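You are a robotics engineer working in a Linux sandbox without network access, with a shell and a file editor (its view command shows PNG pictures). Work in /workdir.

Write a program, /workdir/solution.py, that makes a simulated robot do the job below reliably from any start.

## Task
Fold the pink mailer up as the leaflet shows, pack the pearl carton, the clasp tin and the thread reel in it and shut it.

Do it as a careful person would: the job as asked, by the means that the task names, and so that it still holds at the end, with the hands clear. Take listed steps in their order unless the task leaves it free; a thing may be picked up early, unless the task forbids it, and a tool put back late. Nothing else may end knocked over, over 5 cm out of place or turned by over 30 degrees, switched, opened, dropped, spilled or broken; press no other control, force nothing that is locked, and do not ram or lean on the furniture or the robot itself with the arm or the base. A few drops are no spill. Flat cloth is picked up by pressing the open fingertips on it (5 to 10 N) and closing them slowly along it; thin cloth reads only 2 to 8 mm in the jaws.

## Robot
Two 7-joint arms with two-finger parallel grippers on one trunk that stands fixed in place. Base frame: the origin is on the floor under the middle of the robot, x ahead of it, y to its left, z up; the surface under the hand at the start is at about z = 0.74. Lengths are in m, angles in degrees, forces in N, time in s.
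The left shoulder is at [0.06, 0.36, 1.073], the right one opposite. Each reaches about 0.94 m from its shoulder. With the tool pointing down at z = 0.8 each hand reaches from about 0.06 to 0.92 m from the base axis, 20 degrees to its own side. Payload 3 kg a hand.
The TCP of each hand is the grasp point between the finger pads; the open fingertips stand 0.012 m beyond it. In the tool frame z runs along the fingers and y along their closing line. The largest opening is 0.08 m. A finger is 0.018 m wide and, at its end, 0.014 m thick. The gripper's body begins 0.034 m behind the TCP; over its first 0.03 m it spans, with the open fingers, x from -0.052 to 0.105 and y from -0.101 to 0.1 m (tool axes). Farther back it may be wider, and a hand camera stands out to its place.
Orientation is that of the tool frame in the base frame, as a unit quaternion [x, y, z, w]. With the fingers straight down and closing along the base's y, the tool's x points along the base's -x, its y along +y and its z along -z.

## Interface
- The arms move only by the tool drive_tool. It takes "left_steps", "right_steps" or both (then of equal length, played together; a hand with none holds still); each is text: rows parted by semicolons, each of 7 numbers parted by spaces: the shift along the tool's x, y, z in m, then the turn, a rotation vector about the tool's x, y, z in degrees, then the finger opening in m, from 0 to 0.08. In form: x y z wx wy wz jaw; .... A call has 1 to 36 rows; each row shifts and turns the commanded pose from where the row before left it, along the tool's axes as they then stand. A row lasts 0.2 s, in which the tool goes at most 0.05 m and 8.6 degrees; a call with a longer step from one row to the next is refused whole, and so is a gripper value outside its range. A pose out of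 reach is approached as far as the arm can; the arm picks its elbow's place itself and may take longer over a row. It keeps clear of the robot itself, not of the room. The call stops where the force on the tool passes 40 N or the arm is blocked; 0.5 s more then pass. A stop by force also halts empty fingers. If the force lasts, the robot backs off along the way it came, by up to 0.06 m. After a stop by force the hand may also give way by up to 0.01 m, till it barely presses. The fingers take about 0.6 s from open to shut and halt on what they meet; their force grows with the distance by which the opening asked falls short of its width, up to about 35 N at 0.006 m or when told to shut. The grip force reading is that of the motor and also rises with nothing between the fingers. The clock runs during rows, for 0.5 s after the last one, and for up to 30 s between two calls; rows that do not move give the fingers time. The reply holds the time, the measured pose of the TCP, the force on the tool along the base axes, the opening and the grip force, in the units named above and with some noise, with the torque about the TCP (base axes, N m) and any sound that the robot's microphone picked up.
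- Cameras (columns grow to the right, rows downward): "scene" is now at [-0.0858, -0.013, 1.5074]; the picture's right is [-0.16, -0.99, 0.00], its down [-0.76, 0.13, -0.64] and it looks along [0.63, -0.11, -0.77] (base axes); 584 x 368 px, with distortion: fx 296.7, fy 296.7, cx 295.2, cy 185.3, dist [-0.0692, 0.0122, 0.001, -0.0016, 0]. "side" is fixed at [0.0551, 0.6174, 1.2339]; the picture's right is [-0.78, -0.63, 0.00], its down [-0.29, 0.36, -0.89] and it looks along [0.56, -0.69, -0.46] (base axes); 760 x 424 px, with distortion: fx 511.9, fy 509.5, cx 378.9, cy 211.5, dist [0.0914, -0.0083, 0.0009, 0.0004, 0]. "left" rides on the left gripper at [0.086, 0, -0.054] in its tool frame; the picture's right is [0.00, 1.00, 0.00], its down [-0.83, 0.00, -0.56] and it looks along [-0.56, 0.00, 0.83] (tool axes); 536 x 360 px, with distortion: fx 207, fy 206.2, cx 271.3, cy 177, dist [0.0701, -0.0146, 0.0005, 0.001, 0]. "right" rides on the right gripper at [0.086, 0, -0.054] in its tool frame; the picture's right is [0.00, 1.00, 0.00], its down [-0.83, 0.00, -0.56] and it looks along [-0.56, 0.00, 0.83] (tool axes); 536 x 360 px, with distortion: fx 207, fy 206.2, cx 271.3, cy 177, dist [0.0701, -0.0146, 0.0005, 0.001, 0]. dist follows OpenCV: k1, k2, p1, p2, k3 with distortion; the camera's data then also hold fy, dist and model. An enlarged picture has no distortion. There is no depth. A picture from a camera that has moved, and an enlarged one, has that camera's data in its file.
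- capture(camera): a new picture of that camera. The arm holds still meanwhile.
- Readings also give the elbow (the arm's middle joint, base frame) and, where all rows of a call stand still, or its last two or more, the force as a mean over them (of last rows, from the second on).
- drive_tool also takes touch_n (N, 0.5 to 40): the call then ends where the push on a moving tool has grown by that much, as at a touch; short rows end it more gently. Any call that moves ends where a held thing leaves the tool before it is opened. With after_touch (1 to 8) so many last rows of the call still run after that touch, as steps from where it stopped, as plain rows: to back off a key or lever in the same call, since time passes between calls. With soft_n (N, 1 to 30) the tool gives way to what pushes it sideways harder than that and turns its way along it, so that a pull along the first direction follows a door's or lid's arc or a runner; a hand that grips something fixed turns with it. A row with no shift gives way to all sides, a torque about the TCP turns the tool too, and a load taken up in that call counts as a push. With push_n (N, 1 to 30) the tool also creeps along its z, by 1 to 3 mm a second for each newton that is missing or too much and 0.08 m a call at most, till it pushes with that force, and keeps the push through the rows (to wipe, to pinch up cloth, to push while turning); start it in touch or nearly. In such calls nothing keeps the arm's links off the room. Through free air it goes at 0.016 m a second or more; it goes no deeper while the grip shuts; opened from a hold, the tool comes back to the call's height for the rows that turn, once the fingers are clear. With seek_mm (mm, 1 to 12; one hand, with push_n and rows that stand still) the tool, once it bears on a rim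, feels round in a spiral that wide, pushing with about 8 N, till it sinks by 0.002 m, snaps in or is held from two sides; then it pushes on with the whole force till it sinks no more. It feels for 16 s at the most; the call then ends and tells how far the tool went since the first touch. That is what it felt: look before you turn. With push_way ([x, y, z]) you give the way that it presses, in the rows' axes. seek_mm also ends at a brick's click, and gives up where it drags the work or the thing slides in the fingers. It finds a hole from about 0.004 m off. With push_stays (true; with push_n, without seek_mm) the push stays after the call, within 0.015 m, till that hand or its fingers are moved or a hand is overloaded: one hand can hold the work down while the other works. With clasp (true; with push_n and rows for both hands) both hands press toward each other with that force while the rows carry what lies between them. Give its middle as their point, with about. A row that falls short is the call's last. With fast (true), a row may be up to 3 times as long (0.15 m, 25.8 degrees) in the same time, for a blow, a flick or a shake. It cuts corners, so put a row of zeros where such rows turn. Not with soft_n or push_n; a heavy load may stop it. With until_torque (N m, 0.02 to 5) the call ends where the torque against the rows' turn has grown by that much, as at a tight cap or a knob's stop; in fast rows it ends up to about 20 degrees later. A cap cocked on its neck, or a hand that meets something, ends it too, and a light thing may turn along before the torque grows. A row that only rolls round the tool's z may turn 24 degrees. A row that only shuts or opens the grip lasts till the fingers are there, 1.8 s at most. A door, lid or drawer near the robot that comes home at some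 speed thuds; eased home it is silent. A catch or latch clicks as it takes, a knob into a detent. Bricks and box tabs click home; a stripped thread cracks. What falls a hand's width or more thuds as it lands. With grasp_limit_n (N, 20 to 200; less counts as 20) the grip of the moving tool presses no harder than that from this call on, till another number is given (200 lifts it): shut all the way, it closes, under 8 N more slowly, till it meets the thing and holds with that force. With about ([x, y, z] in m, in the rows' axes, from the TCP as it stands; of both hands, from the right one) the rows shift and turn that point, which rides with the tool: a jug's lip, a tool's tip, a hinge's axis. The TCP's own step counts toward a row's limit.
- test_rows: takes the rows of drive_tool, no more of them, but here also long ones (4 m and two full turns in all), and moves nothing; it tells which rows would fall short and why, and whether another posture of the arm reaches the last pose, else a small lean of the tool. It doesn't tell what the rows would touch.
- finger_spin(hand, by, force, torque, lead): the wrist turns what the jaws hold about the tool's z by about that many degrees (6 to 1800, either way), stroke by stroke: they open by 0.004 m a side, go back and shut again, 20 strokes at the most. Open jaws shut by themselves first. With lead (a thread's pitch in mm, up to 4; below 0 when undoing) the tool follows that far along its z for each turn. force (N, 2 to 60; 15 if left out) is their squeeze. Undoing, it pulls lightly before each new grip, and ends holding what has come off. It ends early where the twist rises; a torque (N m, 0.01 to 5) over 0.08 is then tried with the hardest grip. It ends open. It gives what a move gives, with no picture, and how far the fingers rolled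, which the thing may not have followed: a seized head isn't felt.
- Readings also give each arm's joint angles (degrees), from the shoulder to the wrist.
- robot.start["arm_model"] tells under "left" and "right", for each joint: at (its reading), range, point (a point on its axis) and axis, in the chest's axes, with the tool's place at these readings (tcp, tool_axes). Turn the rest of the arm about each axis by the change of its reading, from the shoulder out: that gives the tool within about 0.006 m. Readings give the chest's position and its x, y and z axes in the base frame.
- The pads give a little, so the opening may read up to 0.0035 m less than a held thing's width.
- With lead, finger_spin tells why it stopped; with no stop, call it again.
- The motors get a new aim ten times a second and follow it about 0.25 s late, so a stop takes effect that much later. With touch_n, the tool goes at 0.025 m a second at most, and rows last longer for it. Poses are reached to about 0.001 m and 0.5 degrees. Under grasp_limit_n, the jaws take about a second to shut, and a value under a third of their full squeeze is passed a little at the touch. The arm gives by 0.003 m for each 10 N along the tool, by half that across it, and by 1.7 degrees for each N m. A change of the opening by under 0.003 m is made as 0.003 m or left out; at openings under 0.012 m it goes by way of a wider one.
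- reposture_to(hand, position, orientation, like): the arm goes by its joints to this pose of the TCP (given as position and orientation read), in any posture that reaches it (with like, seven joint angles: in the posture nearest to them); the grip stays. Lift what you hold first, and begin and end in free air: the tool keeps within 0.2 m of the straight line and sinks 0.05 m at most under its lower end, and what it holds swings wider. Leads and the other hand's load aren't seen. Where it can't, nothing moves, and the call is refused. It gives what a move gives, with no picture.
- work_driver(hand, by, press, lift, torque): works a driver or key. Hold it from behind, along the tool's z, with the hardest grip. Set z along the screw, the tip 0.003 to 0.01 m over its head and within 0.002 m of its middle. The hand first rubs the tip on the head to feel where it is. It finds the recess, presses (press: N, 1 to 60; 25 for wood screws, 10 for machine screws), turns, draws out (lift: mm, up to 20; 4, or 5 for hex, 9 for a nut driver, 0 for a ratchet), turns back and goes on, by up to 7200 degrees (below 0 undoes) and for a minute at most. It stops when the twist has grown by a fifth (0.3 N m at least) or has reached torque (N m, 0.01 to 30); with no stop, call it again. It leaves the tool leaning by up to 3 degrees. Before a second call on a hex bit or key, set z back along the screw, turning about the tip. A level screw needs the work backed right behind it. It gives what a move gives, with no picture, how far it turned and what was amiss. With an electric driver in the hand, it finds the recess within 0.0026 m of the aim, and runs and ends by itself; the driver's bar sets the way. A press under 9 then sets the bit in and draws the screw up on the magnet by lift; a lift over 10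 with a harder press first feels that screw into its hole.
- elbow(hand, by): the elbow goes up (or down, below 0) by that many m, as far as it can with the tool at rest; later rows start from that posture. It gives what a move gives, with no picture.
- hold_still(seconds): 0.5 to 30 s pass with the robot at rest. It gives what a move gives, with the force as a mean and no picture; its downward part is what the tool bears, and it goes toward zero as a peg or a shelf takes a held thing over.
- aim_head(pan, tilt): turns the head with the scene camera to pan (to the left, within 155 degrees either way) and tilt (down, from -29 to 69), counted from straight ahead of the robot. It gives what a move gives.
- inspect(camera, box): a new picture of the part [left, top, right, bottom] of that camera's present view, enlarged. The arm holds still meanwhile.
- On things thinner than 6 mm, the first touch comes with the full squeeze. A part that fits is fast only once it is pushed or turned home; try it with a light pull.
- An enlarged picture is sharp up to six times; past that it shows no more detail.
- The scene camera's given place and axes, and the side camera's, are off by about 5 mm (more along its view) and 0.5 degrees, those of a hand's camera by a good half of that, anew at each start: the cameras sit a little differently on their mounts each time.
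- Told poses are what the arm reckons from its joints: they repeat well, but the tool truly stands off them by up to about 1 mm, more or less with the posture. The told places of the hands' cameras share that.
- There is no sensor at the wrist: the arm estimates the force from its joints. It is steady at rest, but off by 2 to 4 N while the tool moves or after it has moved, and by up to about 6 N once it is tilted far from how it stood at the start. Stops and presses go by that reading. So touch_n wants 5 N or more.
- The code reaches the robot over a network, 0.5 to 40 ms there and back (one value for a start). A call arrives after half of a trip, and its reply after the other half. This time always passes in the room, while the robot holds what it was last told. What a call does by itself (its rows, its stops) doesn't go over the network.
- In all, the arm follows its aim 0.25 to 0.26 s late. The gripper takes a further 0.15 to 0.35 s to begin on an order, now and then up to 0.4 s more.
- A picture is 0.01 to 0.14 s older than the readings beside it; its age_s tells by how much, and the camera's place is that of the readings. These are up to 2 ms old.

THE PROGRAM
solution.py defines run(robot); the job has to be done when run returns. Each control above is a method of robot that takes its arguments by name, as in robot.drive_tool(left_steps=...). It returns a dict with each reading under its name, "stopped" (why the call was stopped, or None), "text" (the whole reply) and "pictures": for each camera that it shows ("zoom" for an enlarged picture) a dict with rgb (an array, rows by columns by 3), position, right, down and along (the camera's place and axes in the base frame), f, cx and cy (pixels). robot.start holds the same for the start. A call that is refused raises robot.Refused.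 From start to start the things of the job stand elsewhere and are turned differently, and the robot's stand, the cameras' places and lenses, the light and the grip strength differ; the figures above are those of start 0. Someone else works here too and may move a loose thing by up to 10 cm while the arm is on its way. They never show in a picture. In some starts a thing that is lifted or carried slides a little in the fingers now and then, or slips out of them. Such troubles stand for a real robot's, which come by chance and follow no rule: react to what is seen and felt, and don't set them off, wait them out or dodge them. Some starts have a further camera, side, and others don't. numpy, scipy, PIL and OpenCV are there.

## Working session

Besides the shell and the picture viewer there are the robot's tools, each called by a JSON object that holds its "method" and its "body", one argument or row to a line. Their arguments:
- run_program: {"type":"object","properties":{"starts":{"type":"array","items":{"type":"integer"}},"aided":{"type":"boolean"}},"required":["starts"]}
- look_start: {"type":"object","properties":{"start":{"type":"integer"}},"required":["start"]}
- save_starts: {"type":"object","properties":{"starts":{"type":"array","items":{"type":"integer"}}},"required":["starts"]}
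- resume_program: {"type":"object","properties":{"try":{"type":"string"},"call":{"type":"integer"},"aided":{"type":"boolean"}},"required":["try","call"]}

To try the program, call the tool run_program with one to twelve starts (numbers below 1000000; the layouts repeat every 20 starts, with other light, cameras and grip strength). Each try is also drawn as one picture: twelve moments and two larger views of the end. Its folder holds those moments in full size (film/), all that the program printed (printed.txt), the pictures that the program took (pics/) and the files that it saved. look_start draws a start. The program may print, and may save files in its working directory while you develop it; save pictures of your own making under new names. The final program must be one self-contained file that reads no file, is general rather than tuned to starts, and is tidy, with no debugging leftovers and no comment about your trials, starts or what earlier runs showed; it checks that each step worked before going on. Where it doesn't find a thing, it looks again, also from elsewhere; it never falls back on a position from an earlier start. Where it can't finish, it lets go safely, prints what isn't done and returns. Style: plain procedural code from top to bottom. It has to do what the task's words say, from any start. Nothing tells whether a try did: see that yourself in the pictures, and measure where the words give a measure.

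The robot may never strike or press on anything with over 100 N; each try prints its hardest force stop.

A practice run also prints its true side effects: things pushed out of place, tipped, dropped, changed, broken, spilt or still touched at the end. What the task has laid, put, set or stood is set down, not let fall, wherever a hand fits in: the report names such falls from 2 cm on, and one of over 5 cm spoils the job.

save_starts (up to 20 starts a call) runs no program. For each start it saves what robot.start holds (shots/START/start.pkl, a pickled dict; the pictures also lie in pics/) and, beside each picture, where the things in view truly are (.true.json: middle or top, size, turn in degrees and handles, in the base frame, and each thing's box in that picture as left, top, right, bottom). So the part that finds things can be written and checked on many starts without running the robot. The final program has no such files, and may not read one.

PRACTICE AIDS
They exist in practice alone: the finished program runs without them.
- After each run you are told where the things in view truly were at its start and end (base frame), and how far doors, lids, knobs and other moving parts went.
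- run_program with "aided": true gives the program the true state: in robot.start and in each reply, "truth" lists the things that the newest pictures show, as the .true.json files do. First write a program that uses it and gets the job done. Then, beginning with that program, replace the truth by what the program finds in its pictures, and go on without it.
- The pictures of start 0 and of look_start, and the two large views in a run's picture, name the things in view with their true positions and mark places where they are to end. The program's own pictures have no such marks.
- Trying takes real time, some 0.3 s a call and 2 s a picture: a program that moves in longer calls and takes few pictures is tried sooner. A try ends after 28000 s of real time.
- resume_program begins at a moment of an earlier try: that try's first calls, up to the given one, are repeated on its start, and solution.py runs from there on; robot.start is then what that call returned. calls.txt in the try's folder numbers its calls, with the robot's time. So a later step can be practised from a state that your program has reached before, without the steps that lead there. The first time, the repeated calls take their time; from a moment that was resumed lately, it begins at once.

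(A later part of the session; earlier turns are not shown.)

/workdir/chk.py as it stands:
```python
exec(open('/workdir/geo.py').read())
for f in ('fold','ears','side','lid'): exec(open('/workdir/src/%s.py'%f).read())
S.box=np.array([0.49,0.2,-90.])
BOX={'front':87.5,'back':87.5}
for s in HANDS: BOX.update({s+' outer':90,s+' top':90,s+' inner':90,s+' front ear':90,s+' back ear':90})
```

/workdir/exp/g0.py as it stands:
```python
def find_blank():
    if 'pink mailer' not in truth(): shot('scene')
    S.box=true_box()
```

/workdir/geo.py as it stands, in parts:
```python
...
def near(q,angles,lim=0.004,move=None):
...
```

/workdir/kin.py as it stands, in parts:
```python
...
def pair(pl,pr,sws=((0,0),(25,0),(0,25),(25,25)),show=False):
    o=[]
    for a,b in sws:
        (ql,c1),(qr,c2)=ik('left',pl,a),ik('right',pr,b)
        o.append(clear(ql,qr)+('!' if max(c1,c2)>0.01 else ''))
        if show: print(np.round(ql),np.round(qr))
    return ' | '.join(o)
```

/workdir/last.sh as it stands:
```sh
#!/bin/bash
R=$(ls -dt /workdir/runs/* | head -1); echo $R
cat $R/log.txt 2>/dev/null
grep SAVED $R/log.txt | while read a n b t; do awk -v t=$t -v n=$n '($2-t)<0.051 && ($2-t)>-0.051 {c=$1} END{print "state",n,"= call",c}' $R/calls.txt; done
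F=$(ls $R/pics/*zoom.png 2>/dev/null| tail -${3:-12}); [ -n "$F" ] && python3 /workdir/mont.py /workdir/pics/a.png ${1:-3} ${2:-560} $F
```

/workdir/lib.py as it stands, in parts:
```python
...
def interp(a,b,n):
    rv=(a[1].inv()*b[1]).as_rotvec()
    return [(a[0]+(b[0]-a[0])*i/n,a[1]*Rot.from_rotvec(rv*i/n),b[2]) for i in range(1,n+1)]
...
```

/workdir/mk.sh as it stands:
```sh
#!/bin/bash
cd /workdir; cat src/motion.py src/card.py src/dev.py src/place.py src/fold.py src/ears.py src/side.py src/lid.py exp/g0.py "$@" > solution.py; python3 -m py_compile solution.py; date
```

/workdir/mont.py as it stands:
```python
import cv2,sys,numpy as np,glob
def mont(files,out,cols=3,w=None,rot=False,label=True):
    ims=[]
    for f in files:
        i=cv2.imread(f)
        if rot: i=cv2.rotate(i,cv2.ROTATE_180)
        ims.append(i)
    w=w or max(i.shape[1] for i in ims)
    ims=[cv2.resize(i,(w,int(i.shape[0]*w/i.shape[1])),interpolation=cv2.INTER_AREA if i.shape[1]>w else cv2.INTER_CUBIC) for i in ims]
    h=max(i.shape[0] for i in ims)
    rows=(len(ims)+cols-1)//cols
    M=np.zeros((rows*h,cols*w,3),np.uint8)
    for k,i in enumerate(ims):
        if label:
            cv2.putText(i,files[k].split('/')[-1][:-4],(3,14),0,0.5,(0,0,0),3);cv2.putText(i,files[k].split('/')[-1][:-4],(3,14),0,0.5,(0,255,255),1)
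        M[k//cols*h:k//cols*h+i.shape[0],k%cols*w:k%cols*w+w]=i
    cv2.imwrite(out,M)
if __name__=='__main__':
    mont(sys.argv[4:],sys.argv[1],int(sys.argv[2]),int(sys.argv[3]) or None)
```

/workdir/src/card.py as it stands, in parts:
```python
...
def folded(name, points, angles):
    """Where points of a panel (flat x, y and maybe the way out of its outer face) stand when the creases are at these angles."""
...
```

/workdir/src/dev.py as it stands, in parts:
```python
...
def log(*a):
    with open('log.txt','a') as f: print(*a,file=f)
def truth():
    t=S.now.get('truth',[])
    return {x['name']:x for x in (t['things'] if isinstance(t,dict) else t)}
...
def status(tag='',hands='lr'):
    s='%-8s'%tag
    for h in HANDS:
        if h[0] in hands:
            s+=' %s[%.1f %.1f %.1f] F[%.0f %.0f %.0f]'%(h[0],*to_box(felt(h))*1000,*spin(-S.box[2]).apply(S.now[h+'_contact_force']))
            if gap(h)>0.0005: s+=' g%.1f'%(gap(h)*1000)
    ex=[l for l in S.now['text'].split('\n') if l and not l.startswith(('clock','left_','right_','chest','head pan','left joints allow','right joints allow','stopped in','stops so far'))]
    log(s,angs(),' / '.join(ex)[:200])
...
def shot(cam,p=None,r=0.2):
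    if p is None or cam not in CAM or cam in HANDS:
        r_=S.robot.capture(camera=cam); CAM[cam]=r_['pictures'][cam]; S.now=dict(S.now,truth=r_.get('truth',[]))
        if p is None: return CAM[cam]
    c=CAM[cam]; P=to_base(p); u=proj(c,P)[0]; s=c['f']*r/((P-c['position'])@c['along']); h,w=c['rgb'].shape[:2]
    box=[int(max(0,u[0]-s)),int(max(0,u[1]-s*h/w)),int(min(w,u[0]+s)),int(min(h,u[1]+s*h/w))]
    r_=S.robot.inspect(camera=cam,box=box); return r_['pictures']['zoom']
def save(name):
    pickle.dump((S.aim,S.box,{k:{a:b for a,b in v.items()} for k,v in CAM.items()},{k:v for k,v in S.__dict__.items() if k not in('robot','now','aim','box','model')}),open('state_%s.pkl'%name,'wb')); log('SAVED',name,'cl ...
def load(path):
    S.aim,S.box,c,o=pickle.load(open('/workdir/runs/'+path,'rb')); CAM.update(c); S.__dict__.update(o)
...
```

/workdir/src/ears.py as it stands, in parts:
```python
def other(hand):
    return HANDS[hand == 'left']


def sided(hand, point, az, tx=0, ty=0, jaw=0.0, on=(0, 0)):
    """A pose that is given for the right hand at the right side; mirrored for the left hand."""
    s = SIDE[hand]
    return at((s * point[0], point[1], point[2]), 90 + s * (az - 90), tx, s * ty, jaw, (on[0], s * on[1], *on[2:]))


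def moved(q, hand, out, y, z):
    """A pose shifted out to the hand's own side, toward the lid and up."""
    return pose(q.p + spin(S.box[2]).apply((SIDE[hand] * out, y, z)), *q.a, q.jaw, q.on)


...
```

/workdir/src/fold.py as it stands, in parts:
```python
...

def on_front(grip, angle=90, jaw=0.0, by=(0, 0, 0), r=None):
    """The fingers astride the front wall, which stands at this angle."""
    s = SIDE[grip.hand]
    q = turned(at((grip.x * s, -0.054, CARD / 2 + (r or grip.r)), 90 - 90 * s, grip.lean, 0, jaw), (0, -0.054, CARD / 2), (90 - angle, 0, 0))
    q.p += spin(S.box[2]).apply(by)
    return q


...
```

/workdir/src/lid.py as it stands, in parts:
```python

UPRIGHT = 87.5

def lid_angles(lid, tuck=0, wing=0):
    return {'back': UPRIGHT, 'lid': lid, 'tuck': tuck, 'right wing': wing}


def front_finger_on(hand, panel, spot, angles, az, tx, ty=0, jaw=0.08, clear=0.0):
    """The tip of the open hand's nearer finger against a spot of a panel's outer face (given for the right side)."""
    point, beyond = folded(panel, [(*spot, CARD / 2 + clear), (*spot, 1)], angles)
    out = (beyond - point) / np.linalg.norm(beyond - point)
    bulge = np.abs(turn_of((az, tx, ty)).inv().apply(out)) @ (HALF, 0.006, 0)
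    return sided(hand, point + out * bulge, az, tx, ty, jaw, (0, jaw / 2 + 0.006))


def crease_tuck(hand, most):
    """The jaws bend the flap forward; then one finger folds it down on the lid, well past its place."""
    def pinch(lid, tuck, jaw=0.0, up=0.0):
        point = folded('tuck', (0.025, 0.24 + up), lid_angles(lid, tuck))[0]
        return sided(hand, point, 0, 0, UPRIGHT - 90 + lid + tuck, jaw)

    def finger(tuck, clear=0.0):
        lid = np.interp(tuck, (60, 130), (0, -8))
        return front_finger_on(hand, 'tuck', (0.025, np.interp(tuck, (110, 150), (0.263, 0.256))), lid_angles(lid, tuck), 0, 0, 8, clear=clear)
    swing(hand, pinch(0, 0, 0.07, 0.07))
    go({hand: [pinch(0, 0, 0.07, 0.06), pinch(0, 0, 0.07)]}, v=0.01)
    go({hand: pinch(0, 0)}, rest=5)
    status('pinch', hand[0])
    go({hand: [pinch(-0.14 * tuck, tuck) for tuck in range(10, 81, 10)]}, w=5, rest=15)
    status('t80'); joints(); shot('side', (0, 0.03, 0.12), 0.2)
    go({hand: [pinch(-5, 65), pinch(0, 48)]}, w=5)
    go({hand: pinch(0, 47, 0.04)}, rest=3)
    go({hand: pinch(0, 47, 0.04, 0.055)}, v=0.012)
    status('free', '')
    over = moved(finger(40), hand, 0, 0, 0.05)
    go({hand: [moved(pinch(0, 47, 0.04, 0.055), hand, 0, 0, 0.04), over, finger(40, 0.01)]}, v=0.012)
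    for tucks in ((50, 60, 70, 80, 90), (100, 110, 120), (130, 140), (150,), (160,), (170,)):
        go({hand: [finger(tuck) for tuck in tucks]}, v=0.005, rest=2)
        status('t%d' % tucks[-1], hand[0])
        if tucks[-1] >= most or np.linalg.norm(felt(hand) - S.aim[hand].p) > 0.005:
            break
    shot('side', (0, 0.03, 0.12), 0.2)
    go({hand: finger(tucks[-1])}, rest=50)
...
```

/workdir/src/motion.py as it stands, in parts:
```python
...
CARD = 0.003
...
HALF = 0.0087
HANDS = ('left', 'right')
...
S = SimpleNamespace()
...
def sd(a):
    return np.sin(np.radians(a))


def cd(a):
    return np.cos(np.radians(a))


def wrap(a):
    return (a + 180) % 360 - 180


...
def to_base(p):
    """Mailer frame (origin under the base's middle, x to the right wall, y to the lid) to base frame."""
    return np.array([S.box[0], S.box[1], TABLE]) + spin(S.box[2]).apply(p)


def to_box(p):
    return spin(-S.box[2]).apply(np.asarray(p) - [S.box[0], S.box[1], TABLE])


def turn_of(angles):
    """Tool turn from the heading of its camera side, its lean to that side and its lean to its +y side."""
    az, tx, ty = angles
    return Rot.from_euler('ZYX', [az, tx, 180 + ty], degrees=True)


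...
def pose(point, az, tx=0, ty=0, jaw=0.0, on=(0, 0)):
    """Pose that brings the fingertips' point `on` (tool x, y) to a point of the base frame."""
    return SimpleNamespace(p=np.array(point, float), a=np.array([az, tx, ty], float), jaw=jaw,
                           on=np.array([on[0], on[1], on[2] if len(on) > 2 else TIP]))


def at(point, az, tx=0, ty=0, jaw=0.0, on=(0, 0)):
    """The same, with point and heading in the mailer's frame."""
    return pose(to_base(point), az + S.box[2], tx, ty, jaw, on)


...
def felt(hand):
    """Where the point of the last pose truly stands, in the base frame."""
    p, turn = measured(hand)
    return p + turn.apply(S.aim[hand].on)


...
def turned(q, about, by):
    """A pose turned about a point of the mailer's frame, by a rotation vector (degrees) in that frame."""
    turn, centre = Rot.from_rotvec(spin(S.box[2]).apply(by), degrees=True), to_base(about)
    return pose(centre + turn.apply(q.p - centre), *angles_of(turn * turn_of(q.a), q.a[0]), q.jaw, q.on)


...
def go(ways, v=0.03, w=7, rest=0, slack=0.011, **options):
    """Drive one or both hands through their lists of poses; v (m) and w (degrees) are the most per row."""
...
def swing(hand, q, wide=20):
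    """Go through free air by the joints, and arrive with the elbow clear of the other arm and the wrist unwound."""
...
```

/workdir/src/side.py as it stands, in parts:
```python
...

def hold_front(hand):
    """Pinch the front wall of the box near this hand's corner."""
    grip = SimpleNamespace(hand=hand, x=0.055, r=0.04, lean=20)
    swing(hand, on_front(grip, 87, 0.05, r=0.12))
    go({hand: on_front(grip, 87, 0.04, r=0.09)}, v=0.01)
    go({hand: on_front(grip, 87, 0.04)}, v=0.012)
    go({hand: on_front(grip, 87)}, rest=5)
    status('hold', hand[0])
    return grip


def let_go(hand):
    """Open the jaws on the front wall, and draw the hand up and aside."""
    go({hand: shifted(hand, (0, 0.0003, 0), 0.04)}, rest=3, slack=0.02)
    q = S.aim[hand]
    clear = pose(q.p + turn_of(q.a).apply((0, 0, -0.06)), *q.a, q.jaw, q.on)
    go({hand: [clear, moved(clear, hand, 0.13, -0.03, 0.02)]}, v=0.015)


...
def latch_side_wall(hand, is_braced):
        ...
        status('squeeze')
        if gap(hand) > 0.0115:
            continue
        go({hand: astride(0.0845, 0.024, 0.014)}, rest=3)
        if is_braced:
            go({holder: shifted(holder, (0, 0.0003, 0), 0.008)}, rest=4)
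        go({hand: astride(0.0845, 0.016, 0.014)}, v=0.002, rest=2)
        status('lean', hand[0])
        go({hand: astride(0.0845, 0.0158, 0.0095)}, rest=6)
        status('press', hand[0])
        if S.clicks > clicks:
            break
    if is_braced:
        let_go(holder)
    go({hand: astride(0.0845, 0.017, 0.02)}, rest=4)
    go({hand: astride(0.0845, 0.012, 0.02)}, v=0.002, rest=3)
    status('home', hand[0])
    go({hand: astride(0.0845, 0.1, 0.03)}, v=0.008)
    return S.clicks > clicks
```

```bash
cd /workdir; ./last.sh 3 560
```

```text
/workdir/runs/074_start0
z24      l[-70.3 1.5 25.7] F[-5 0 4] g38.4 r[55.6 -56.6 41.7] F[1 -2 1] g2.9 BW=88 FW=87 LIW=45 LWT=98 M(1 -0 2 y0 t0) RIW=91 RWT=88 
squeeze  l[-84.6 1.8 25.0] F[-4 1 -0] g9.1 r[205.7 -89.0 117.6] F[-1 -1 1] g39.9 BW=87 FW=87 LIW=110 LWT=70 M(1 -0 2 y0 t0) RIW=91 RWT=88 
lean     l[-84.3 2.8 21.6] F[-5 -5 16] g14.3 BW=87 FW=87 LIW=109 LWT=70 M(0 0 1 y0 t0) RIW=91 RWT=88 
press    l[-84.2 2.9 21.6] F[-5 -4 16] g10.4 BW=87 FW=87 LIW=109 LWT=69 M(0 0 1 y0 t0) RIW=91 RWT=88 
squeeze  l[-83.7 2.2 24.9] F[-3 1 1] g10.1 r[205.6 -89.0 117.6] F[-1 -1 1] g39.9 BW=87 FW=87 LIW=109 LWT=69 M(1 -0 1 y0 t0) RIW=91 RWT=88 
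lean     l[-84.2 2.9 21.6] F[-3 -4 17] g14.1 BW=87 FW=87 LIW=109 LWT=70 M(0 1 1 y0 t0) RIW=91 RWT=88 
press    l[-84.6 3.2 21.5] F[-3 -6 16] g9.1 BW=87 FW=87 LIW=108 LWT=72 M(0 1 2 y0 t0) RIW=91 RWT=88 
squeeze  l[-84.5 2.0 24.7] F[-3 0 0] g9.7 r[205.7 -89.0 117.6] F[-1 -1 1] g39.9 BW=89 FW=89 LIW=96 LWT=84 M(0 1 1 y0 t0) RIW=91 RWT=88 
lean     l[-84.1 2.7 20.0] F[-4 -4 11] g13.7 BW=89 FW=89 LIW=96 LWT=85 M(0 1 1 y0 t0) RIW=91 RWT=88 
press    l[-84.4 2.7 20.0] F[-3 -3 14] g9.7 BW=89 FW=89 LIW=96 LWT=85 M(1 1 1 y0 t0) RIW=91 RWT=88 
home     l[-83.7 3.1 19.2] F[-2 -4 21] g19.6 BW=89 FW=89 LIW=90 LWT=90 M(1 1 2 y0 t0) RIW=91 RWT=88 
clicked True
up       l[-84.9 1.4 99.1] F[-2 -1 0] g29.6 r[205.6 -89.0 117.5] F[-1 -1 1] g39.9 BW=89 FW=89 LIW=90 LWT=89 M(0 1 1 y0 t0) RWT=88 
SAVED box clock 510.8
swing right [ 18.  29.  33. 124. -14.  15. -33.] err [-0.1 -0.1  0.3]
hold     r[55.3 -56.4 41.3] F[-1 -2 0] g2.9 BW=89 FW=89 LIW=90 M(0 0 4 y0 t2) RIW=91 RWT=88 
SAVED held clock 517.3
swing left [-29.   0.  44. 128.   1.  55. -76.] err [-0.1 -0.2  0.5]
pinch    l[-24.6 61.8 187.1] F[-3 -2 1] g2.9 BW=89 FW=89 L=-5 M(0 0 3 y0 t2) RIW=91 RWT=88 TF=2 
t80      l[-24.4 64.2 174.8] F[1 -5 2] g2.9 r[55.1 -56.2 41.6] F[-3 -0 2] g2.9 BW=87 FW=87 L=-7 LWT=89 M(0 0 2 y0 t0) RIW=91 RWT=88 TF=76 
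J [-20, 4, 39, 150, -153, 42, 74] [25, 40, 24, 120, -18, 7, -31]
free     BW=89 FW=89 M(0 0 3 y0 t1) RIW=91 RWT=88 TF=41 
PROBE left short: row 1 (row 1: joint 5, 6 at its end (1 is at the shoulder); 0.064 m and 18.0d; another posture of the arm reaches the last pose) [-100.  -16.  111.  116. -163.  -33.   93.]
TROUBLE left hand out of reach, approached as far as the arm can: row 8 (row 8: joint 5, 6 at its end (1 is at the shoulder); short by 0.014 m and 6.0 degrees) ['job:745', 'crease_tuck:725', 'go:338', 'go:148']
abort    l[-24.8 9.5 243.1] F[-3 -1 -2] g66.9 r[55.1 -56.5 41.7] F[-0 -2 2] g2.9 BW=89 FW=89 LIW=90 M(0 0 3 y0 t1) RIW=91 RWT=88 TF=41 left hand out of reach, approached as far as the arm can: row 8 (row 8: joint 5, 6 at its end (1 is at the shoulder); short by 0.014 m and 6.0 degrees)
J [-100, -16, 111, 116, -163, -33, 93] [25, 40, 24, 120, -18, 7, -31]
state box = call 211
state held = call 215
```

```bash
cd /workdir && python3 - <<'E'
s=open('src/side.py').read()
a=s.index("        go({hand: astride(0.0845, 0.0158, 0.0095)}, rest=6)"); b=s.index("    go({hand: astride(0.0845, 0.012, 0.02)}")
s=s[:a]+'''        go({hand: astride(0.0845, 0.0158, 0.007)}, rest=6)
        go({hand: astride(0.0845, 0.014, 0.007)}, rest=2)
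        status('press', hand[0])
        go({hand: astride(0.0845, 0.0145, 0.02)}, rest=5)
        status('open', hand[0])
        if S.clicks > clicks:
            break
    if is_braced:
        let_go(holder)
'''+s[b:]
s=s.replace("def hold_front(hand):","def hold_front(hand, angle):").replace("on_front(grip, 87","on_front(grip, angle")
open('src/side.py','w').write(s)
E
python3 - <<'E'
exec(open('/workdir/chk.py').read())
for X in (0.48,0.53):
  S.box[0]=X
  for hand,tx in (('right',0),('right',20),('left',25),('left',-20)):
    H=on_front(SimpleNamespace(hand=other(hand),x=0.055,r=0.04,lean=20),87)
    print(X,hand,tx)
    for lid,t,up in ((0,0,0),(-5,40,0),(-11,80,0),(0,47,0.055)):
        point = folded('tuck', (0.03, 0.24 + up), lid_angles(lid, t))[0]
        q=turned(sided(hand,point,0,tx,0),(0,*point[1:]),(UPRIGHT-90+lid+t,0,0))
        j,c=ik(hand,q,20)
        print('  ',t,np.round(j),'%.3f'%c,near(q,{**BOX,'lid':lid,'tuck':t})[-24:],pair(*((q,H) if hand=='left' else (H,q)),((20,20),)))
E
```

```text
0.48 right 0
   0 [ 27.  42.  27.  81. -18.  63. -33.] 0.000 Tu:tip-2,mid-2,kn-2 z229 88 w6-hand
   40 [ 30.  33.  24. 101. -61.  43.   4.] 0.000 Tu:tip-2,mid-2,kn-2 z168 60 w7-hand
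   80 [  38.   36.   22.  105. -106.   60.   43.] 0.000 Tu:tip-2,mid-2,kn-2 z99 -15 w6-w7
   47 [ 29.  26.  31. 110. -77.  49.  20.] 0.000  z183 19 w6-w7
0.48 right 20
   0 [ 16.  36.  33.  98.  -4.  38. -44.] 0.000 -2,mid-2,kn-2,body1 z205 102 w6-hand
   40 [ 25.  31.  21. 108. -73.  15.  11.] 0.000 -2,mid-2,kn-2,body1 z160 82 block-hand
   80 [  25.   33.   29.  112. -133.   46.   57.] 0.000 p-2,mid-2,kn-2,body1 z95 61 block-hand
   47 [  16.   24.   37.  115. -100.   27.   35.] 0.000  z176 54 w6-hand
0.48 left 25
   0 [-72.  21.  81. 138.   7.  37. -87.] 0.000 2,mid-2,kn-2,body-1 z194 104 fing-hand
   40 [  15.    0.    4.  145.  102.   15. -177.] 0.000 2,mid-2,kn-2,body-1 z157 86 hand-block
   80 [ -73.  -49.   95.  157.  156.   61. -201.] 0.025 -2,mid-2,kn-2,body-1 z94 73 hand-block!
   47 [  -1.  -14.   21.  155.  128.   18. -201.] 0.001  z174 95 hand-w7
0.48 left -20
   0 [-41.  17.  63. 127. -38.  62. -44.] 0.000 ,kn-2,body-3,block1 z219 59 w6-w7
   40 [  4.   0.  15. 145. -72.  31.  -2.] 0.000 ,kn-2,body-3,block1 z160 27 w7-w7
   80 [ -47.   16.   74.  151. -123.   65.   51.] 0.000 2,kn-2,body-3,block1 z95 -2 w7-w7
   47 [ 75. -20. -49. 155. -92.  50.  16.] 0.000  z176 33 w7-w7
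0.53 right 0
   0 [ 29.  49.  24.  67. -17.  69. -38.] 0.000 Tu:tip-2,mid-2,kn-2 z229 87 w6-hand
   40 [ 31.  38.  21.  93. -59.  42.  -2.] 0.000 Tu:tip-2,mid-2,kn-2 z168 59 w6-w7
   80 [  36.   39.   20.   99. -107.   56.   39.] 0.000 Tu:tip-2,mid-2,kn-2 z99 -16 w6-w7
   47 [ 30.  29.  27. 103. -76.  47.  16.] 0.000  z183 18 w6-w7
0.53 right 20
   0 [ 19.  42.  30.  87.  -3.  44. -48.] 0.000 -2,mid-2,kn-2,body1 z205 101 w6-hand
   40 [ 27.  35.  17. 102. -62.  13.  -1.] 0.000 -2,mid-2,kn-2,body1 z160 82 block-hand
   80 [  24.   38.   26.  104. -135.   41.   54.] 0.000 p-2,mid-2,kn-2,body1 z95 61 w6-w7
   47 [ 18.  28.  31. 109. -98.  23.  29.] 0.000  z176 53 w6-hand
0.53 left 25
   0 [-55.  23.  64. 128.   7.  40. -88.] 0.000 2,mid-2,kn-2,body-1 z194 104 fing-hand
   40 [-63.  27.  71. 149.  -5. -10. -95.] 0.000 2,mid-2,kn-2,body-1 z157 86 hand-block
   80 [  97.   50.  -80.  148.  156.   61. -201.] 0.015 -2,mid-2,kn-2,body-1 z94 71 hand-block!
   47 [  -5.   -6.   23.  147.  125.   17. -201.] 0.001  z174 95 hand-w7
0.53 left -20
   0 [-25.  21.  47. 118. -37.  64. -47.] 0.000 ,kn-2,body-3,block1 z219 53 w6-w7
   40 [-44.  15.  63. 136. -81.  42.  -2.] 0.000 ,kn-2,body-3,block1 z160 27 w7-w7
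   80 [ -33.   18.   57.  143. -125.   62.   48.] 0.000 2,kn-2,body-3,block1 z95 -2 w7-w7
   47 [ 92. -16. -69. 147. -94.  47.  14.] 0.000  z176 33 w7-w7
```

```bash
cd /workdir && python3 - <<'E'
s=open('src/lid.py').read()
s=s.replace('''        point = folded('tuck', (0.025, 0.24 + up), lid_angles(lid, tuck))[0]
        return sided(hand, point, 0, 0, UPRIGHT - 90 + lid + tuck, jaw)''','''        point = folded('tuck', (0.04, 0.241 + up), lid_angles(lid, tuck))[0]
        return turned(sided(hand, point, 0, 10, 0, jaw), point, (UPRIGHT - 90 + lid + tuck, 0, 0))''')
s=s.replace("for tuck in range(10, 81, 10)]","for tuck in range(8, 79, 10)]").replace("UPRIGHT = 87.5","UPRIGHT = 88.5")
s=s.replace("finger(40)","finger(38)").replace("pinch(0, 48)","pinch(0, 42)").replace("pinch(0, 47, 0.04, 0.055)","pinch(0, 41, 0.04, 0.05)").replace("pinch(0, 47, 0.04)","pinch(0, 41, 0.04)")
s+='''

def crease_wing(hand, most):
    """One finger of the open hand folds the wing round on to the lid, well past its place."""
    def finger(wing, clear=0.0):
        lid = np.interp(wing, (0, 20, 70, 130), (0, 5, 3, -5))
        spot = np.interp(wing, (100, 150), (0.117, 0.109)), 0.176
        return front_finger_on(hand, 'right wing', spot, lid_angles(lid, 0, wing), 0, 70, clear=clear)
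    start = finger(0, 0.02)
    swing(hand, moved(start, hand, 0.07, 0, 0.04))
    go({hand: [moved(start, hand, 0.06, 0, 0.03), start]}, v=0.012, rest=2)
    for wings in (range(0, 46, 15), (60, 75, 90), (100, 110, 120), (130, 140), (150,), (160,), (170,)):
        go({hand: [finger(wing) for wing in wings]}, v=0.006, rest=2)
        status('w%d' % wings[-1], hand[0])
        if wings[-1] >= most or np.linalg.norm(felt(hand) - S.aim[hand].p) > 0.005:
            break
    shot('scene', (0, 0.03, 0.12), 0.2)
    go({hand: finger(wings[-1])}, rest=50)
    go({hand: [finger(wing) for wing in range(wings[-1] - 10, 79, -10)] + [moved(finger(80), hand, 0.08, 0, 0.03)]}, v=0.008)
    status('rest', '')
'''
open('src/lid.py','w').write(s)
E
cat > exp/g7.py <<'E'
def job():
    load('074_start0/state_box.pkl')
    hold_front('left',88.5); save('held')
    crease_tuck('right',170); save('tuck')
    crease_wing('right',170); save('wing'); shot('scene', (0, 0.03, 0.12), 0.2)
E
python3 - <<'E'
exec(open('/workdir/chk.py').read())
for hand in HANDS:
  H=on_front(SimpleNamespace(hand=other(hand),x=0.055,r=0.04,lean=20),88)
  for wing,clear in ((0,0.02),(0,0),(45,0),(90,0),(130,0),(170,0)):
    lid = np.interp(wing, (0, 20, 70, 130), (0, 5, 3, -5)); spot = np.interp(wing, (100, 150), (0.117, 0.109)), 0.176
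    q=front_finger_on(hand, 'right wing', spot, lid_angles(lid, 0, wing), 0, 70, clear=clear); j,c=ik(hand,q,20)
    print(wing,np.round(j),'%.3f'%c,near(q,{**BOX,'back':88.5,'lid':lid,'tuck':90,hand+' wing':wing},0.008),pair(*((q,H) if hand=='left' else (H,q)),((20,20),)))
E
./mk.sh exp/g7.py
```

```text
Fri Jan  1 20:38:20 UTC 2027Traceback (most recent call last):
  File "<stdin>", line 7, in <module>
  File "<string>", line 35, in pair
TypeError: 'float' object is not callable
```

```bash
cd /workdir && python3 - <<'E'
exec(open('/workdir/chk.py').read())
for hand in HANDS:
  H=on_front(SimpleNamespace(hand=other(hand),x=0.055,r=0.04,lean=20),88)
  for wing,cl in ((0,0.02),(0,0),(45,0),(90,0),(130,0),(170,0)):
    lid = np.interp(wing, (0, 20, 70, 130), (0, 5, 3, -5)); spot = np.interp(wing, (100, 150), (0.117, 0.109)), 0.176
    q=front_finger_on(hand, 'right wing', spot, lid_angles(lid, 0, wing), 0, 70, clear=cl); j,c=ik(hand,q,20)
    print(wing,np.round(j),'%.3f'%c,near(q,{**BOX,'back':88.5,'lid':lid,'tuck':90,hand+' wing':wing},0.008),pair(*((q,H) if hand=='left' else (H,q)),((20,20),)))
E
```

```text
0 [ -49.   43.   37.  113.   48.   65. -139.] 0.000  z44 194 fing-hand
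0 [ -51.   41.   39.  117.   48.   64. -140.] 0.000 LW:tip-0,mid1 z44 185 fing-hand
45 [ -56.   38.   42.  124.   49.   62. -143.] 0.000 LW:tip0 z44 167 fing-hand
90 [ -55.   36.   45.  128.   52.   59. -144.] 0.000 LW:tip0 z45 135 fing-hand
130 [ -52.   37.   44.  126.   54.   58. -143.] 0.000 LW:tip0 z48 119 fing-hand
170 [ -48.   38.   43.  123.   55.   58. -142.] 0.000 Li:tip5,mid6,kn7,body4 LW:tip0,mid4,kn7,body4 z46 115 fing-hand
0 [  -3.   48.   37.  102.   80.   39. -140.] 0.000  z44 194 hand-fing
0 [  -4.   46.   38.  105.   83.   38. -143.] 0.000 RW:tip-0,mid1 z44 185 hand-fing
45 [  -4.   44.   39.  111.   89.   37. -148.] 0.000 RW:tip1 z44 167 hand-fing
90 [   0.   44.   39.  109.   93.   35. -149.] 0.000 RW:tip0 z45 135 hand-fing
130 [   3.   46.   38.  104.   91.   34. -146.] 0.000 RW:tip0 z48 119 hand-fing
170 [   6.   49.   37.   99.   88.   34. -143.] 0.000 Li:tip5,mid6,kn7,body4 RW:tip0,mid4,kn7,body4 z46 115 hand-fing
```

{"method": "resume_program", "body": {
  "try": "074_start0",
  "call": 211,
  "aided": true
}}

```text
start 0: the program ran to its end; ended at 595 s after 33 calls; force stops 0; side effects: mailer front is still touched; picture: runs/075_start0/film.png
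truly, at the start (base frame, m): pink mailer middle [0.509, 0.07, 0.741], turned -86.0 degrees; pearl carton middle [0.628, -0.228, 0.759], turned -80.0 degrees; pink mailer inside top [0.513, 0.07, 0.743], turned -86.0 degrees; clasp tin middle [0.549, -0.242, 0.758], turned -84.0 degrees; thread reel middle [0.469, -0.242, 0.758], turned -84.0 degrees; beige project board middle [0.549, -0.237, 0.745], turned -84.0 degrees; pink mailer right inner wall middle [0.522, -0.119, 0.741], turned to 0.0 degrees (shut 90.0, open 0.0); pink mailer back wall middle [0.595, 0.075, 0.741], turned to -0.0 degrees (shut 90.0, open 0.0); pink mailer left back ear middle [0.586, 0.184, 0.741], turned to 0.0 degrees (shut 90.0, open 0.0); pink mailer right wall top middle [0.52, -0.085, 0.741], turned to 0.0 degrees (shut 90.0, open 0.0); pink mailer left lid wing middle [0.672, 0.181, 0.741], turned to 0.0 degrees (shut 90.0, open 0.0); pink mailer left outer wall middle [0.501, 0.189, 0.741], turned to -0.0 degrees (shut 90.0, open 0.0); pink mailer lid middle [0.678, 0.081, 0.741], turned to -0.0 degrees (shut 90.0, open 0.0); teal t-shirt middle [0.706, -0.462, 0.776], its own corners (two of the hem, then the upper outer ends) [[0.71, -0.541, 0.745], [0.702, -0.469, 0.745], [0.804, -0.412, 0.745], [0.629, -0.516, 0.745]], the middle of its top edge [0.729, -0.378, 0.749], 20% lying open; pink mailer left wall top middle [0.499, 0.224, 0.741], turned to 0.0 degrees (shut 90.0, open 0.0); pink mailer right front ear middle [0.433, -0.045, 0.741], turned to -0.0 degrees (shut 90.0, open 0.0)
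truly, at the end (base frame, m): pink mailer middle [0.491, 0.2, 0.742], turned -90.0 degrees; pearl carton middle [0.628, -0.228, 0.759], turned -80.0 degrees; pink mailer inside top [0.495, 0.2, 0.743], turned -90.0 degrees; clasp tin middle [0.549, -0.242, 0.758], turned -84.0 degrees; thread reel middle [0.469, -0.242, 0.758], turned -84.0 degrees; pink mailer left front ear middle [0.46, 0.285, 0.772], turned to 89.5 degrees (shut 90.0, open 0.0); pink mailer left inner wall middle [0.491, 0.281, 0.774], turned to 90.3 degrees (shut 90.0, open 0.0); pink mailer left wall top middle [0.491, 0.285, 0.805], turned to 89.0 degrees (shut 90.0, open 0.0); pink mailer front wall middle [0.436, 0.199, 0.773], turned to 88.8 degrees (shut 90.0, open 0.0); pink mailer left outer wall middle [0.491, 0.288, 0.773], turned to 89.5 degrees (shut 90.0, open 0.0); pink mailer right lid wing middle [0.526, 0.126, 0.858], turned to 98.1 degrees (shut 90.0, open 0.0); pink mailer back wall middle [0.546, 0.2, 0.773], turned to 89.0 degrees (shut 90.0, open 0.0); pink mailer left lid wing middle [0.548, 0.3, 0.857], turned to -0.8 degrees (shut 90.0, open 0.0); pink mailer lid middle [0.548, 0.2, 0.857], turned to -1.4 degrees (shut 90.0, open 0.0); pink mailer right front ear middle [0.461, 0.114, 0.772], turned to 89.5 degrees (shut 90.0, open 0.0); pink mailer right wall top middle [0.492, 0.114, 0.805], turned to 88.3 degrees (shut 90.0, open 0.0)
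truly, parts that move: pink mailer right inner wall turns from 90 (shut) to 0 (open) degrees: 0 at the start, 0 to 91 on the way, 91 at the end; pink mailer back wall turns from 90 (shut) to 0 (open) degrees: -0 at the start, -0 to 91.2 on the way, 89 at the end; pink mailer left back ear turns from 90 (shut) to 0 (open) degrees: 0 at the start, 0 to 90 on the way, 89.5 at the end; pink mailer right wall top turns from 90 (shut) to 0 (open) degrees: 0 at the start, 0 to 88.4 on the way, 88.3 at the end; pink mailer left lid wing turns from 90 (shut) to 0 (open) degrees: 0 at the start, -0.8 to 0 on the way, -0.8 at the end; pink mailer left outer wall turns from 90 (shut) to 0 (open) degrees: -0 at the start, -0 to 90.4 on the way, 89.5 at the end; pink mailer lid turns from 90 (shut) to 0 (open) degrees: -0 at the start, -7.6 to 1.5 on the way, -1.4 at the end; pink mailer left wall top turns from 90 (shut) to 0 (open) degrees: 0 at the start, 0 to 98.4 on the way, 89 at the end
```

```bash
cd /workdir; ./last.sh 2 600
```

```text
/workdir/runs/075_start0
swing left [ 88. -20. -84. 161.  -0.  18. -86.] err [-0.3 -0.3  0.1]
hold     l[-55.4 -54.6 41.2] F[-3 0 -3] g2.9 BW=89 FW=89 LIW=90 LWT=89 M(-0 -2 2 y0 t0) RIW=91 RWT=88 
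SAVED held clock 520.3
swing right [ 18.  34.  33.  88. -11.  58. -38.] err [-0.4 -0.   0.2]
pinch    r[40.3 58.6 188.3] F[-0 -1 3] g2.9 BW=89 FW=89 L=-3 LIW=90 LWT=89 M(1 -2 3 y0 t1) TF=2 
t80      l[-55.6 -54.6 41.7] F[-6 2 2] g2.9 r[40.1 59.7 176.2] F[1 -4 1] g2.9 BW=87 FW=89 L=-8 LIW=90 LWT=89 M(1 -1 3 y0 t1) RWT=88 TF=76 
J [129, -26, -127, 159, -2, 4, -89] [61, 31, -10, 108, -111, 36, 55]
free     BW=89 FW=89 LIW=90 LWT=89 M(1 -2 3 y0 t1) TF=41 
t90      r[24.8 22.6 180.3] F[1 -2 8] g80.0 BW=89 FW=89 LIW=90 LWT=89 M(-0 -2 2 y1 t0) TF=76 
rest     BW=90 FW=89 LIW=90 LWT=89 M(-0 -2 2 y0 t1) TF=44 
SAVED tuck clock 560.9
swing right [ -16.   42.   43.  110.   73.   41. -137.] err [-0.   0.1  0.2]
w45      r[112.1 30.4 122.1] F[2 -0 1] g79.6 BW=91 FW=90 LIW=90 LWT=89 M(-0 -2 3 y0 t1) RLW=30 RWT=88 
w90      r[82.2 16.7 123.7] F[1 -1 -0] g79.8 FW=90 LIW=90 LWT=89 M(-0 -1 4 y1 t2) RLW=88 RWT=88 
w120     r[65.1 25.6 126.3] F[0 -3 -0] g80.0 FW=89 L=-3 LIW=90 LWT=89 M(-0 -1 2 y1 t0) RLW=120 RWT=88 TF=44 
w140     r[56.4 35.3 125.3] F[-0 -4 1] g80.0 FW=89 L=-5 LIW=90 LWT=89 M(-1 -1 2 y1 t0) RLW=139 RWT=88 TF=44 
w150     r[53.5 40.2 125.5] F[0 -3 2] g80.0 FW=89 L=-6 LIW=90 LWT=89 M(-0 -1 2 y1 t0) RLW=146 RWT=88 TF=44 
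w160     r[49.8 44.2 124.6] F[-1 -3 1] g80.0 FW=89 L=-6 LIW=90 LWT=89 M(-0 -1 2 y1 t0) RLW=156 RWT=88 TF=44 
w170     r[47.4 48.9 124.2] F[0 -3 0] g80.0 FW=89 L=-6 LIW=90 LWT=89 M(-1 -1 2 y1 t0) RLW=164 RWT=88 TF=44 
rest     BW=89 FW=89 LIW=90 LWT=89 M(-0 -2 2 y0 t0) RLW=98 RWT=88 
SAVED wing clock 594.6
state held = call 215
state tuck = call 230
state wing = call 244
```

```bash
cd /workdir && cat > src/pack.py <<'E'

BOARD = 0.01
GRIP_DEPTH = 0.009
GOODS = {'pearl carton': SimpleNamespace(width=0.05, height=0.018, x=-0.03, floor=CARD),
         'clasp tin': SimpleNamespace(width=0.049, height=0.017, x=0.031, floor=CARD),
         'thread reel': SimpleNamespace(width=0.048, height=0.017, x=-0.028, floor=CARD + 0.018)}


def pack(name):
    good = GOODS[name]
    x, y, top, heading = find_good(name)
    over = lambda z, jaw: pose((x, y, top - GRIP_DEPTH + z), heading, 3, 0, jaw)
    inside = lambda z, jaw, out=good.x: at((out, 0, z), -90, 3, 0, jaw)
    wide = good.width + 0.018
    swing('right', over(0.1, wide))
    go({'right': [over(0.03, wide), over(0, wide)]}, v=0.015)
    go({'right': over(0, 0)}, rest=7, grasp_limit_n=20)
    status('grip', 'r')
    S.carrying = True
    low = max(0.0225, good.floor + good.height - GRIP_DEPTH + 0.002)
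    go({'right': [over(0.015, 0), inside(0.035, 0, 0.24), inside(0.095, 0, 0.15), inside(0.095, 0), inside(low + 0.01, 0)]}, v=0.02)
    go({'right': inside(low, 0)}, v=0.004, rest=1)
    S.carrying = False
    status('low', 'r')
    go({'right': inside(low, good.width + 0.008)}, rest=4)
    go({'right': [inside(0.1, good.width + 0.008), inside(0.12, good.width + 0.008, 0.2)]}, v=0.02)
E
cat > src/lid.py <<'E'

def lid_angles(lid, tuck=0, wing=0):
    return {'back': 89, 'lid': lid, 'tuck': tuck, 'right wing': wing}


def folding(hand, panel, spot, angles, tx, ty=0, behind=0.0, clear=0.0):
    """The nearer finger's tip on a spot of a flap's outer face (given for the right side), the other one behind the lid."""
    point, beyond = folded(panel, [(*spot, CARD / 2 + clear), (*spot, 1)], angles)
    out = (beyond - point) / np.linalg.norm(beyond - point)
    turn = turn_of((0, tx, ty))
    tip = point + out * (np.abs(turn.inv().apply(out)) @ (HALF, 0.006, 0))
    back, beyond = folded('lid', [(0, 0.2, CARD / 2), (0, 0.2, 1 + CARD / 2)], angles)
    jaw = min((tip - back) @ (beyond - back) / (turn.apply((0, 1, 0)) @ (beyond - back)) - 0.006 + behind, 0.08)
    return sided(hand, tip, 0, tx, ty, jaw, (0, jaw / 2 + 0.006))


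def crease_tuck(hand, most):
    """The jaws bend the flap forward; then they fold it down on the lid, well past its place."""
    def pinch(lid, tuck, jaw=0.0, up=0.0):
        point = folded('tuck', (0.04, 0.241 + up), lid_angles(lid, tuck))[0]
        return turned(sided(hand, point, 0, 10, 0, jaw), point, (lid + tuck - 1, 0, 0))

    def finger(tuck, clear=0.0):
        spot = 0.02, np.interp(tuck, (110, 150), (0.263, 0.256))
        return folding(hand, 'tuck', spot, lid_angles(-2, tuck), 0, 0, np.interp(tuck, (105, 130), (0.02, 0)), clear)
    swing(hand, pinch(0, 0, 0.07, 0.07))
    go({hand: [pinch(0, 0, 0.07, 0.06), pinch(0, 0, 0.07)]}, v=0.01)
    go({hand: pinch(0, 0)}, rest=5, grasp_limit_n=200)
    go({hand: [pinch(-0.12 * tuck, tuck) for tuck in range(8, 79, 10)]}, w=5, rest=15)
    status('t80', hand[0])
    go({hand: [pinch(-5, 65), pinch(0, 42)]}, w=5)
    go({hand: pinch(0, 41, 0.04)}, rest=3)
    away = pinch(0, 41, 0.04, 0.05)
    go({hand: [away, moved(away, hand, 0, 0, 0.03), moved(finger(38), hand, 0, 0, 0.05), finger(38, 0.01)]}, v=0.012)
    go({hand: [finger(tuck) for tuck in np.linspace(45, most, 20)]}, v=0.005, rest=50)
    status('most', hand[0]); shot('scene', (0, 0.03, 0.12), 0.2)
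    go({hand: [finger(tuck) for tuck in np.linspace(most - 10, 70, 8)] + [moved(finger(70), hand, 0, 0, 0.05)]}, v=0.008)
    status('rest', '')


def crease_wing(hand, most):
    """One finger of the open hand folds the wing round, and the jaws press it on to the lid, well past its place."""
    def finger(wing, clear=0.0):
        spot = np.interp(wing, (100, 150), (0.117, 0.109)), 0.176
        return folding(hand, 'right wing', spot, lid_angles(0, 0, wing), 70, 0, np.interp(wing, (100, 140), (0.02, 0)), clear)
    start = finger(0, 0.02)
    swing(hand, moved(start, hand, 0.07, 0, 0.04))
    go({hand: [moved(start, hand, 0.06, 0, 0.03), start]}, v=0.012, rest=2)
    go({hand: [finger(wing) for wing in np.linspace(0, most, 24)]}, v=0.006, rest=50)
    status('most', hand[0])
    go({hand: [finger(wing) for wing in np.linspace(most - 10, 85, 8)] + [moved(finger(85), hand, 0.08, 0, 0.03)]}, v=0.008)
    status('rest', '')


def hold_side(hand):
    """Pinch a side wall near its front end, clear of the folded wing."""
    astride = lambda jaw, up=0.0: sided(hand, (0.0845, -0.03 - up * sd(20), 0.046 + up * cd(20)), -90, 20, 0, jaw)
    swing(hand, astride(0.03, 0.09))
    go({hand: [astride(0.03, 0.05), astride(0.03)]}, v=0.01)
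    go({hand: astride(0)}, rest=7, grasp_limit_n=20)
    status('hold', hand[0])


def bend_lid(hand):
    """The shut fingertips bear on the lid's upper edge, so the box stays put, and take it forward."""
    def tips(lid, up):
        edge = folded('lid', (0, 0.2216), lid_angles(lid))[0]
        return sided(hand, edge + (0, -0.002, 0.002 + up), 0)
    swing(hand, tips(0, 0.06))
    go({hand: [tips(0, 0.05), tips(0, 0.015)]}, v=0.01, rest=3)
    go({hand: tips(0, -0.003)}, v=0.003)
    status('on', hand[0])
    for lids in ((4, 8, 12, 16), (22, 28, 34), (40, 46, 52)):
        go({hand: [tips(lid, -0.003) for lid in lids]}, v=0.006)
        status('l%d' % lids[-1], hand[0])
    go({hand: tips(52, -0.003)}, rest=25)
    go({hand: [tips(lid, 0) for lid in (44, 36, 28, 20)] + [tips(20, 0.04)]}, v=0.008)
    status('rest', '')


def tuck_in(hand):
    """The jaws, astride the lid's edge, bring it down and steer the flap in behind the front wall."""
    def jaws(lid, tuck, clear=0.0):
        q = folding(hand, 'tuck', (0, 0.247), lid_angles(lid, tuck), 0, np.interp(lid, (30, 65), (0, 22)))
        q.p[2] += clear
        return q
    go({hand: [jaws(28, 85, 0.05), jaws(28, 85, 0.02)]}, v=0.012, rest=2)
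    for steps in (((28, 85), (35, 92), (42, 100)), ((48, 108), (53, 114)), ((58, 114), (63, 114)), ((68, 112), (72, 106))):
        go({hand: [jaws(*step) for step in steps]}, v=0.004, rest=2)
        status('l%d' % steps[-1][0], hand[0])
    shot('side', (0, 0.0, 0.08), 0.15); save('in')
E
cat > exp/g7.py <<'E'
def find_good(name):
    shot('scene'); t=truth()[name]
    h=-180 if name!='pearl carton' else -135+wrap(2*(t['yaw']+135))/2
    return t['centre'][0],t['centre'][1],t['centre'][2]+t['size'][2]/2,h
def goods():
    shot('scene',(0,0,0.03),0.15); shot('scene'); log(*['%s %s t%s'%(n[:5],to_box(t['centre'])*1000,t['tilt']) for n,t in truth().items() if n in GOODS])
def job():
    load('074_start0/state_box.pkl')
    for n in GOODS: pack(n)
    goods(); find_blank(); save('packed')
    hold_front('left',88.5)
    crease_tuck('right',145); save('tuck')
    crease_wing('right',163); let_go('left'); save('wing')
    hold_side('right'); crease_wing('left',163); let_go('right'); shot('scene', (0, 0.03, 0.12), 0.2); status('wings'); save('wings')
    bend_lid('right'); save('bent'); tuck_in('right')
E
sed -i 's#src/lid.py exp#src/pack.py src/lid.py exp#' mk.sh; ./mk.sh exp/g7.py
python3 - <<'E'
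exec(open('/workdir/chk.py').read())
hand='right'
W={**BOX,'back':89,'right wing':98,'left wing':98}
for lid,t in ((28,85),(42,100),(53,114),(63,114),(72,106)):
    q = folding(hand, 'tuck', (0, 0.247), lid_angles(lid, t), 0, np.interp(lid, (30, 65), (0, 22)))
    print(lid,t,to_box(q.p),'%.3f'%q.jaw,near(q,{**W,'lid':lid,'tuck':t},0.006),to_box(to_base(folded('tuck',(0,0.278),lid_angles(lid,t))[0])))
for t in (38,90,120,145):
    q=folding(hand, 'tuck', (0.02, np.interp(t, (110, 150), (0.263, 0.256))), lid_angles(-2, t), 0, 0, np.interp(t, (105, 130), (0.02, 0)))
    print(t,'%.3f'%q.jaw,near(q,{**BOX,'back':89,'lid':-2,'tuck':t}))
for w in (0,30,90,120,163):
    q=folding(hand, 'right wing', (np.interp(w, (100, 150), (0.117, 0.109)), 0.176), lid_angles(0, 0, w), 70, 0, np.interp(w, (100, 140), (0.02, 0)))
    print(w,'%.3f'%q.jaw,near(q,{**BOX,'back':89,'tuck':85,'right wing':w}))
q=sided(hand, (0.0845, -0.03, 0.046), -90, 20, 0, 0.03); print(near(q,{**W,'tuck':85},0.012))
E
```

```text
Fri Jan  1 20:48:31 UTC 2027
28 85 [-0.    -0.017  0.152] 0.024 Li:tip0 Tu:tip0 z198 [-0.    -0.045  0.137]
42 100 [-0.    -0.034  0.127] 0.027 Li:tip0 Tu:tip0 z162 [-0.    -0.049  0.1  ]
53 114 [-0.    -0.04   0.106] 0.029 Li:tip0 Tu:tip1 z130 [-0.    -0.041  0.074]
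63 114 [-0.    -0.046  0.089] 0.031 Li:tip0 Tu:tip0 z104 [-0.    -0.041  0.057]
72 106 [-0.    -0.052  0.074] 0.036 Fr:tip6 Li:tip0 Tu:tip0 z87 [-0.    -0.047  0.042]
38 0.036 Tu:tip0 z253
90 0.057 Tu:tip0 z219
120 0.040 Tu:tip1 z201
145 0.021 Li:tip-1,mid-1 Tu:tip0,mid-1 z191
0 0.008 RW:tip-0,mid1 z45
30 0.028 RW:tip0 z45
90 0.056 RW:tip0 z45
120 0.041 RW:tip0 z45
163 0.012 Li:tip-0,mid-0,kn-0 RW:tip0,mid-0,kn-0 z45
Fr:tip10,mid8,kn10 RO:tip10,mid10 RT:tip10,mid10 RI:tip10,mid10 RW:block4 z65
```

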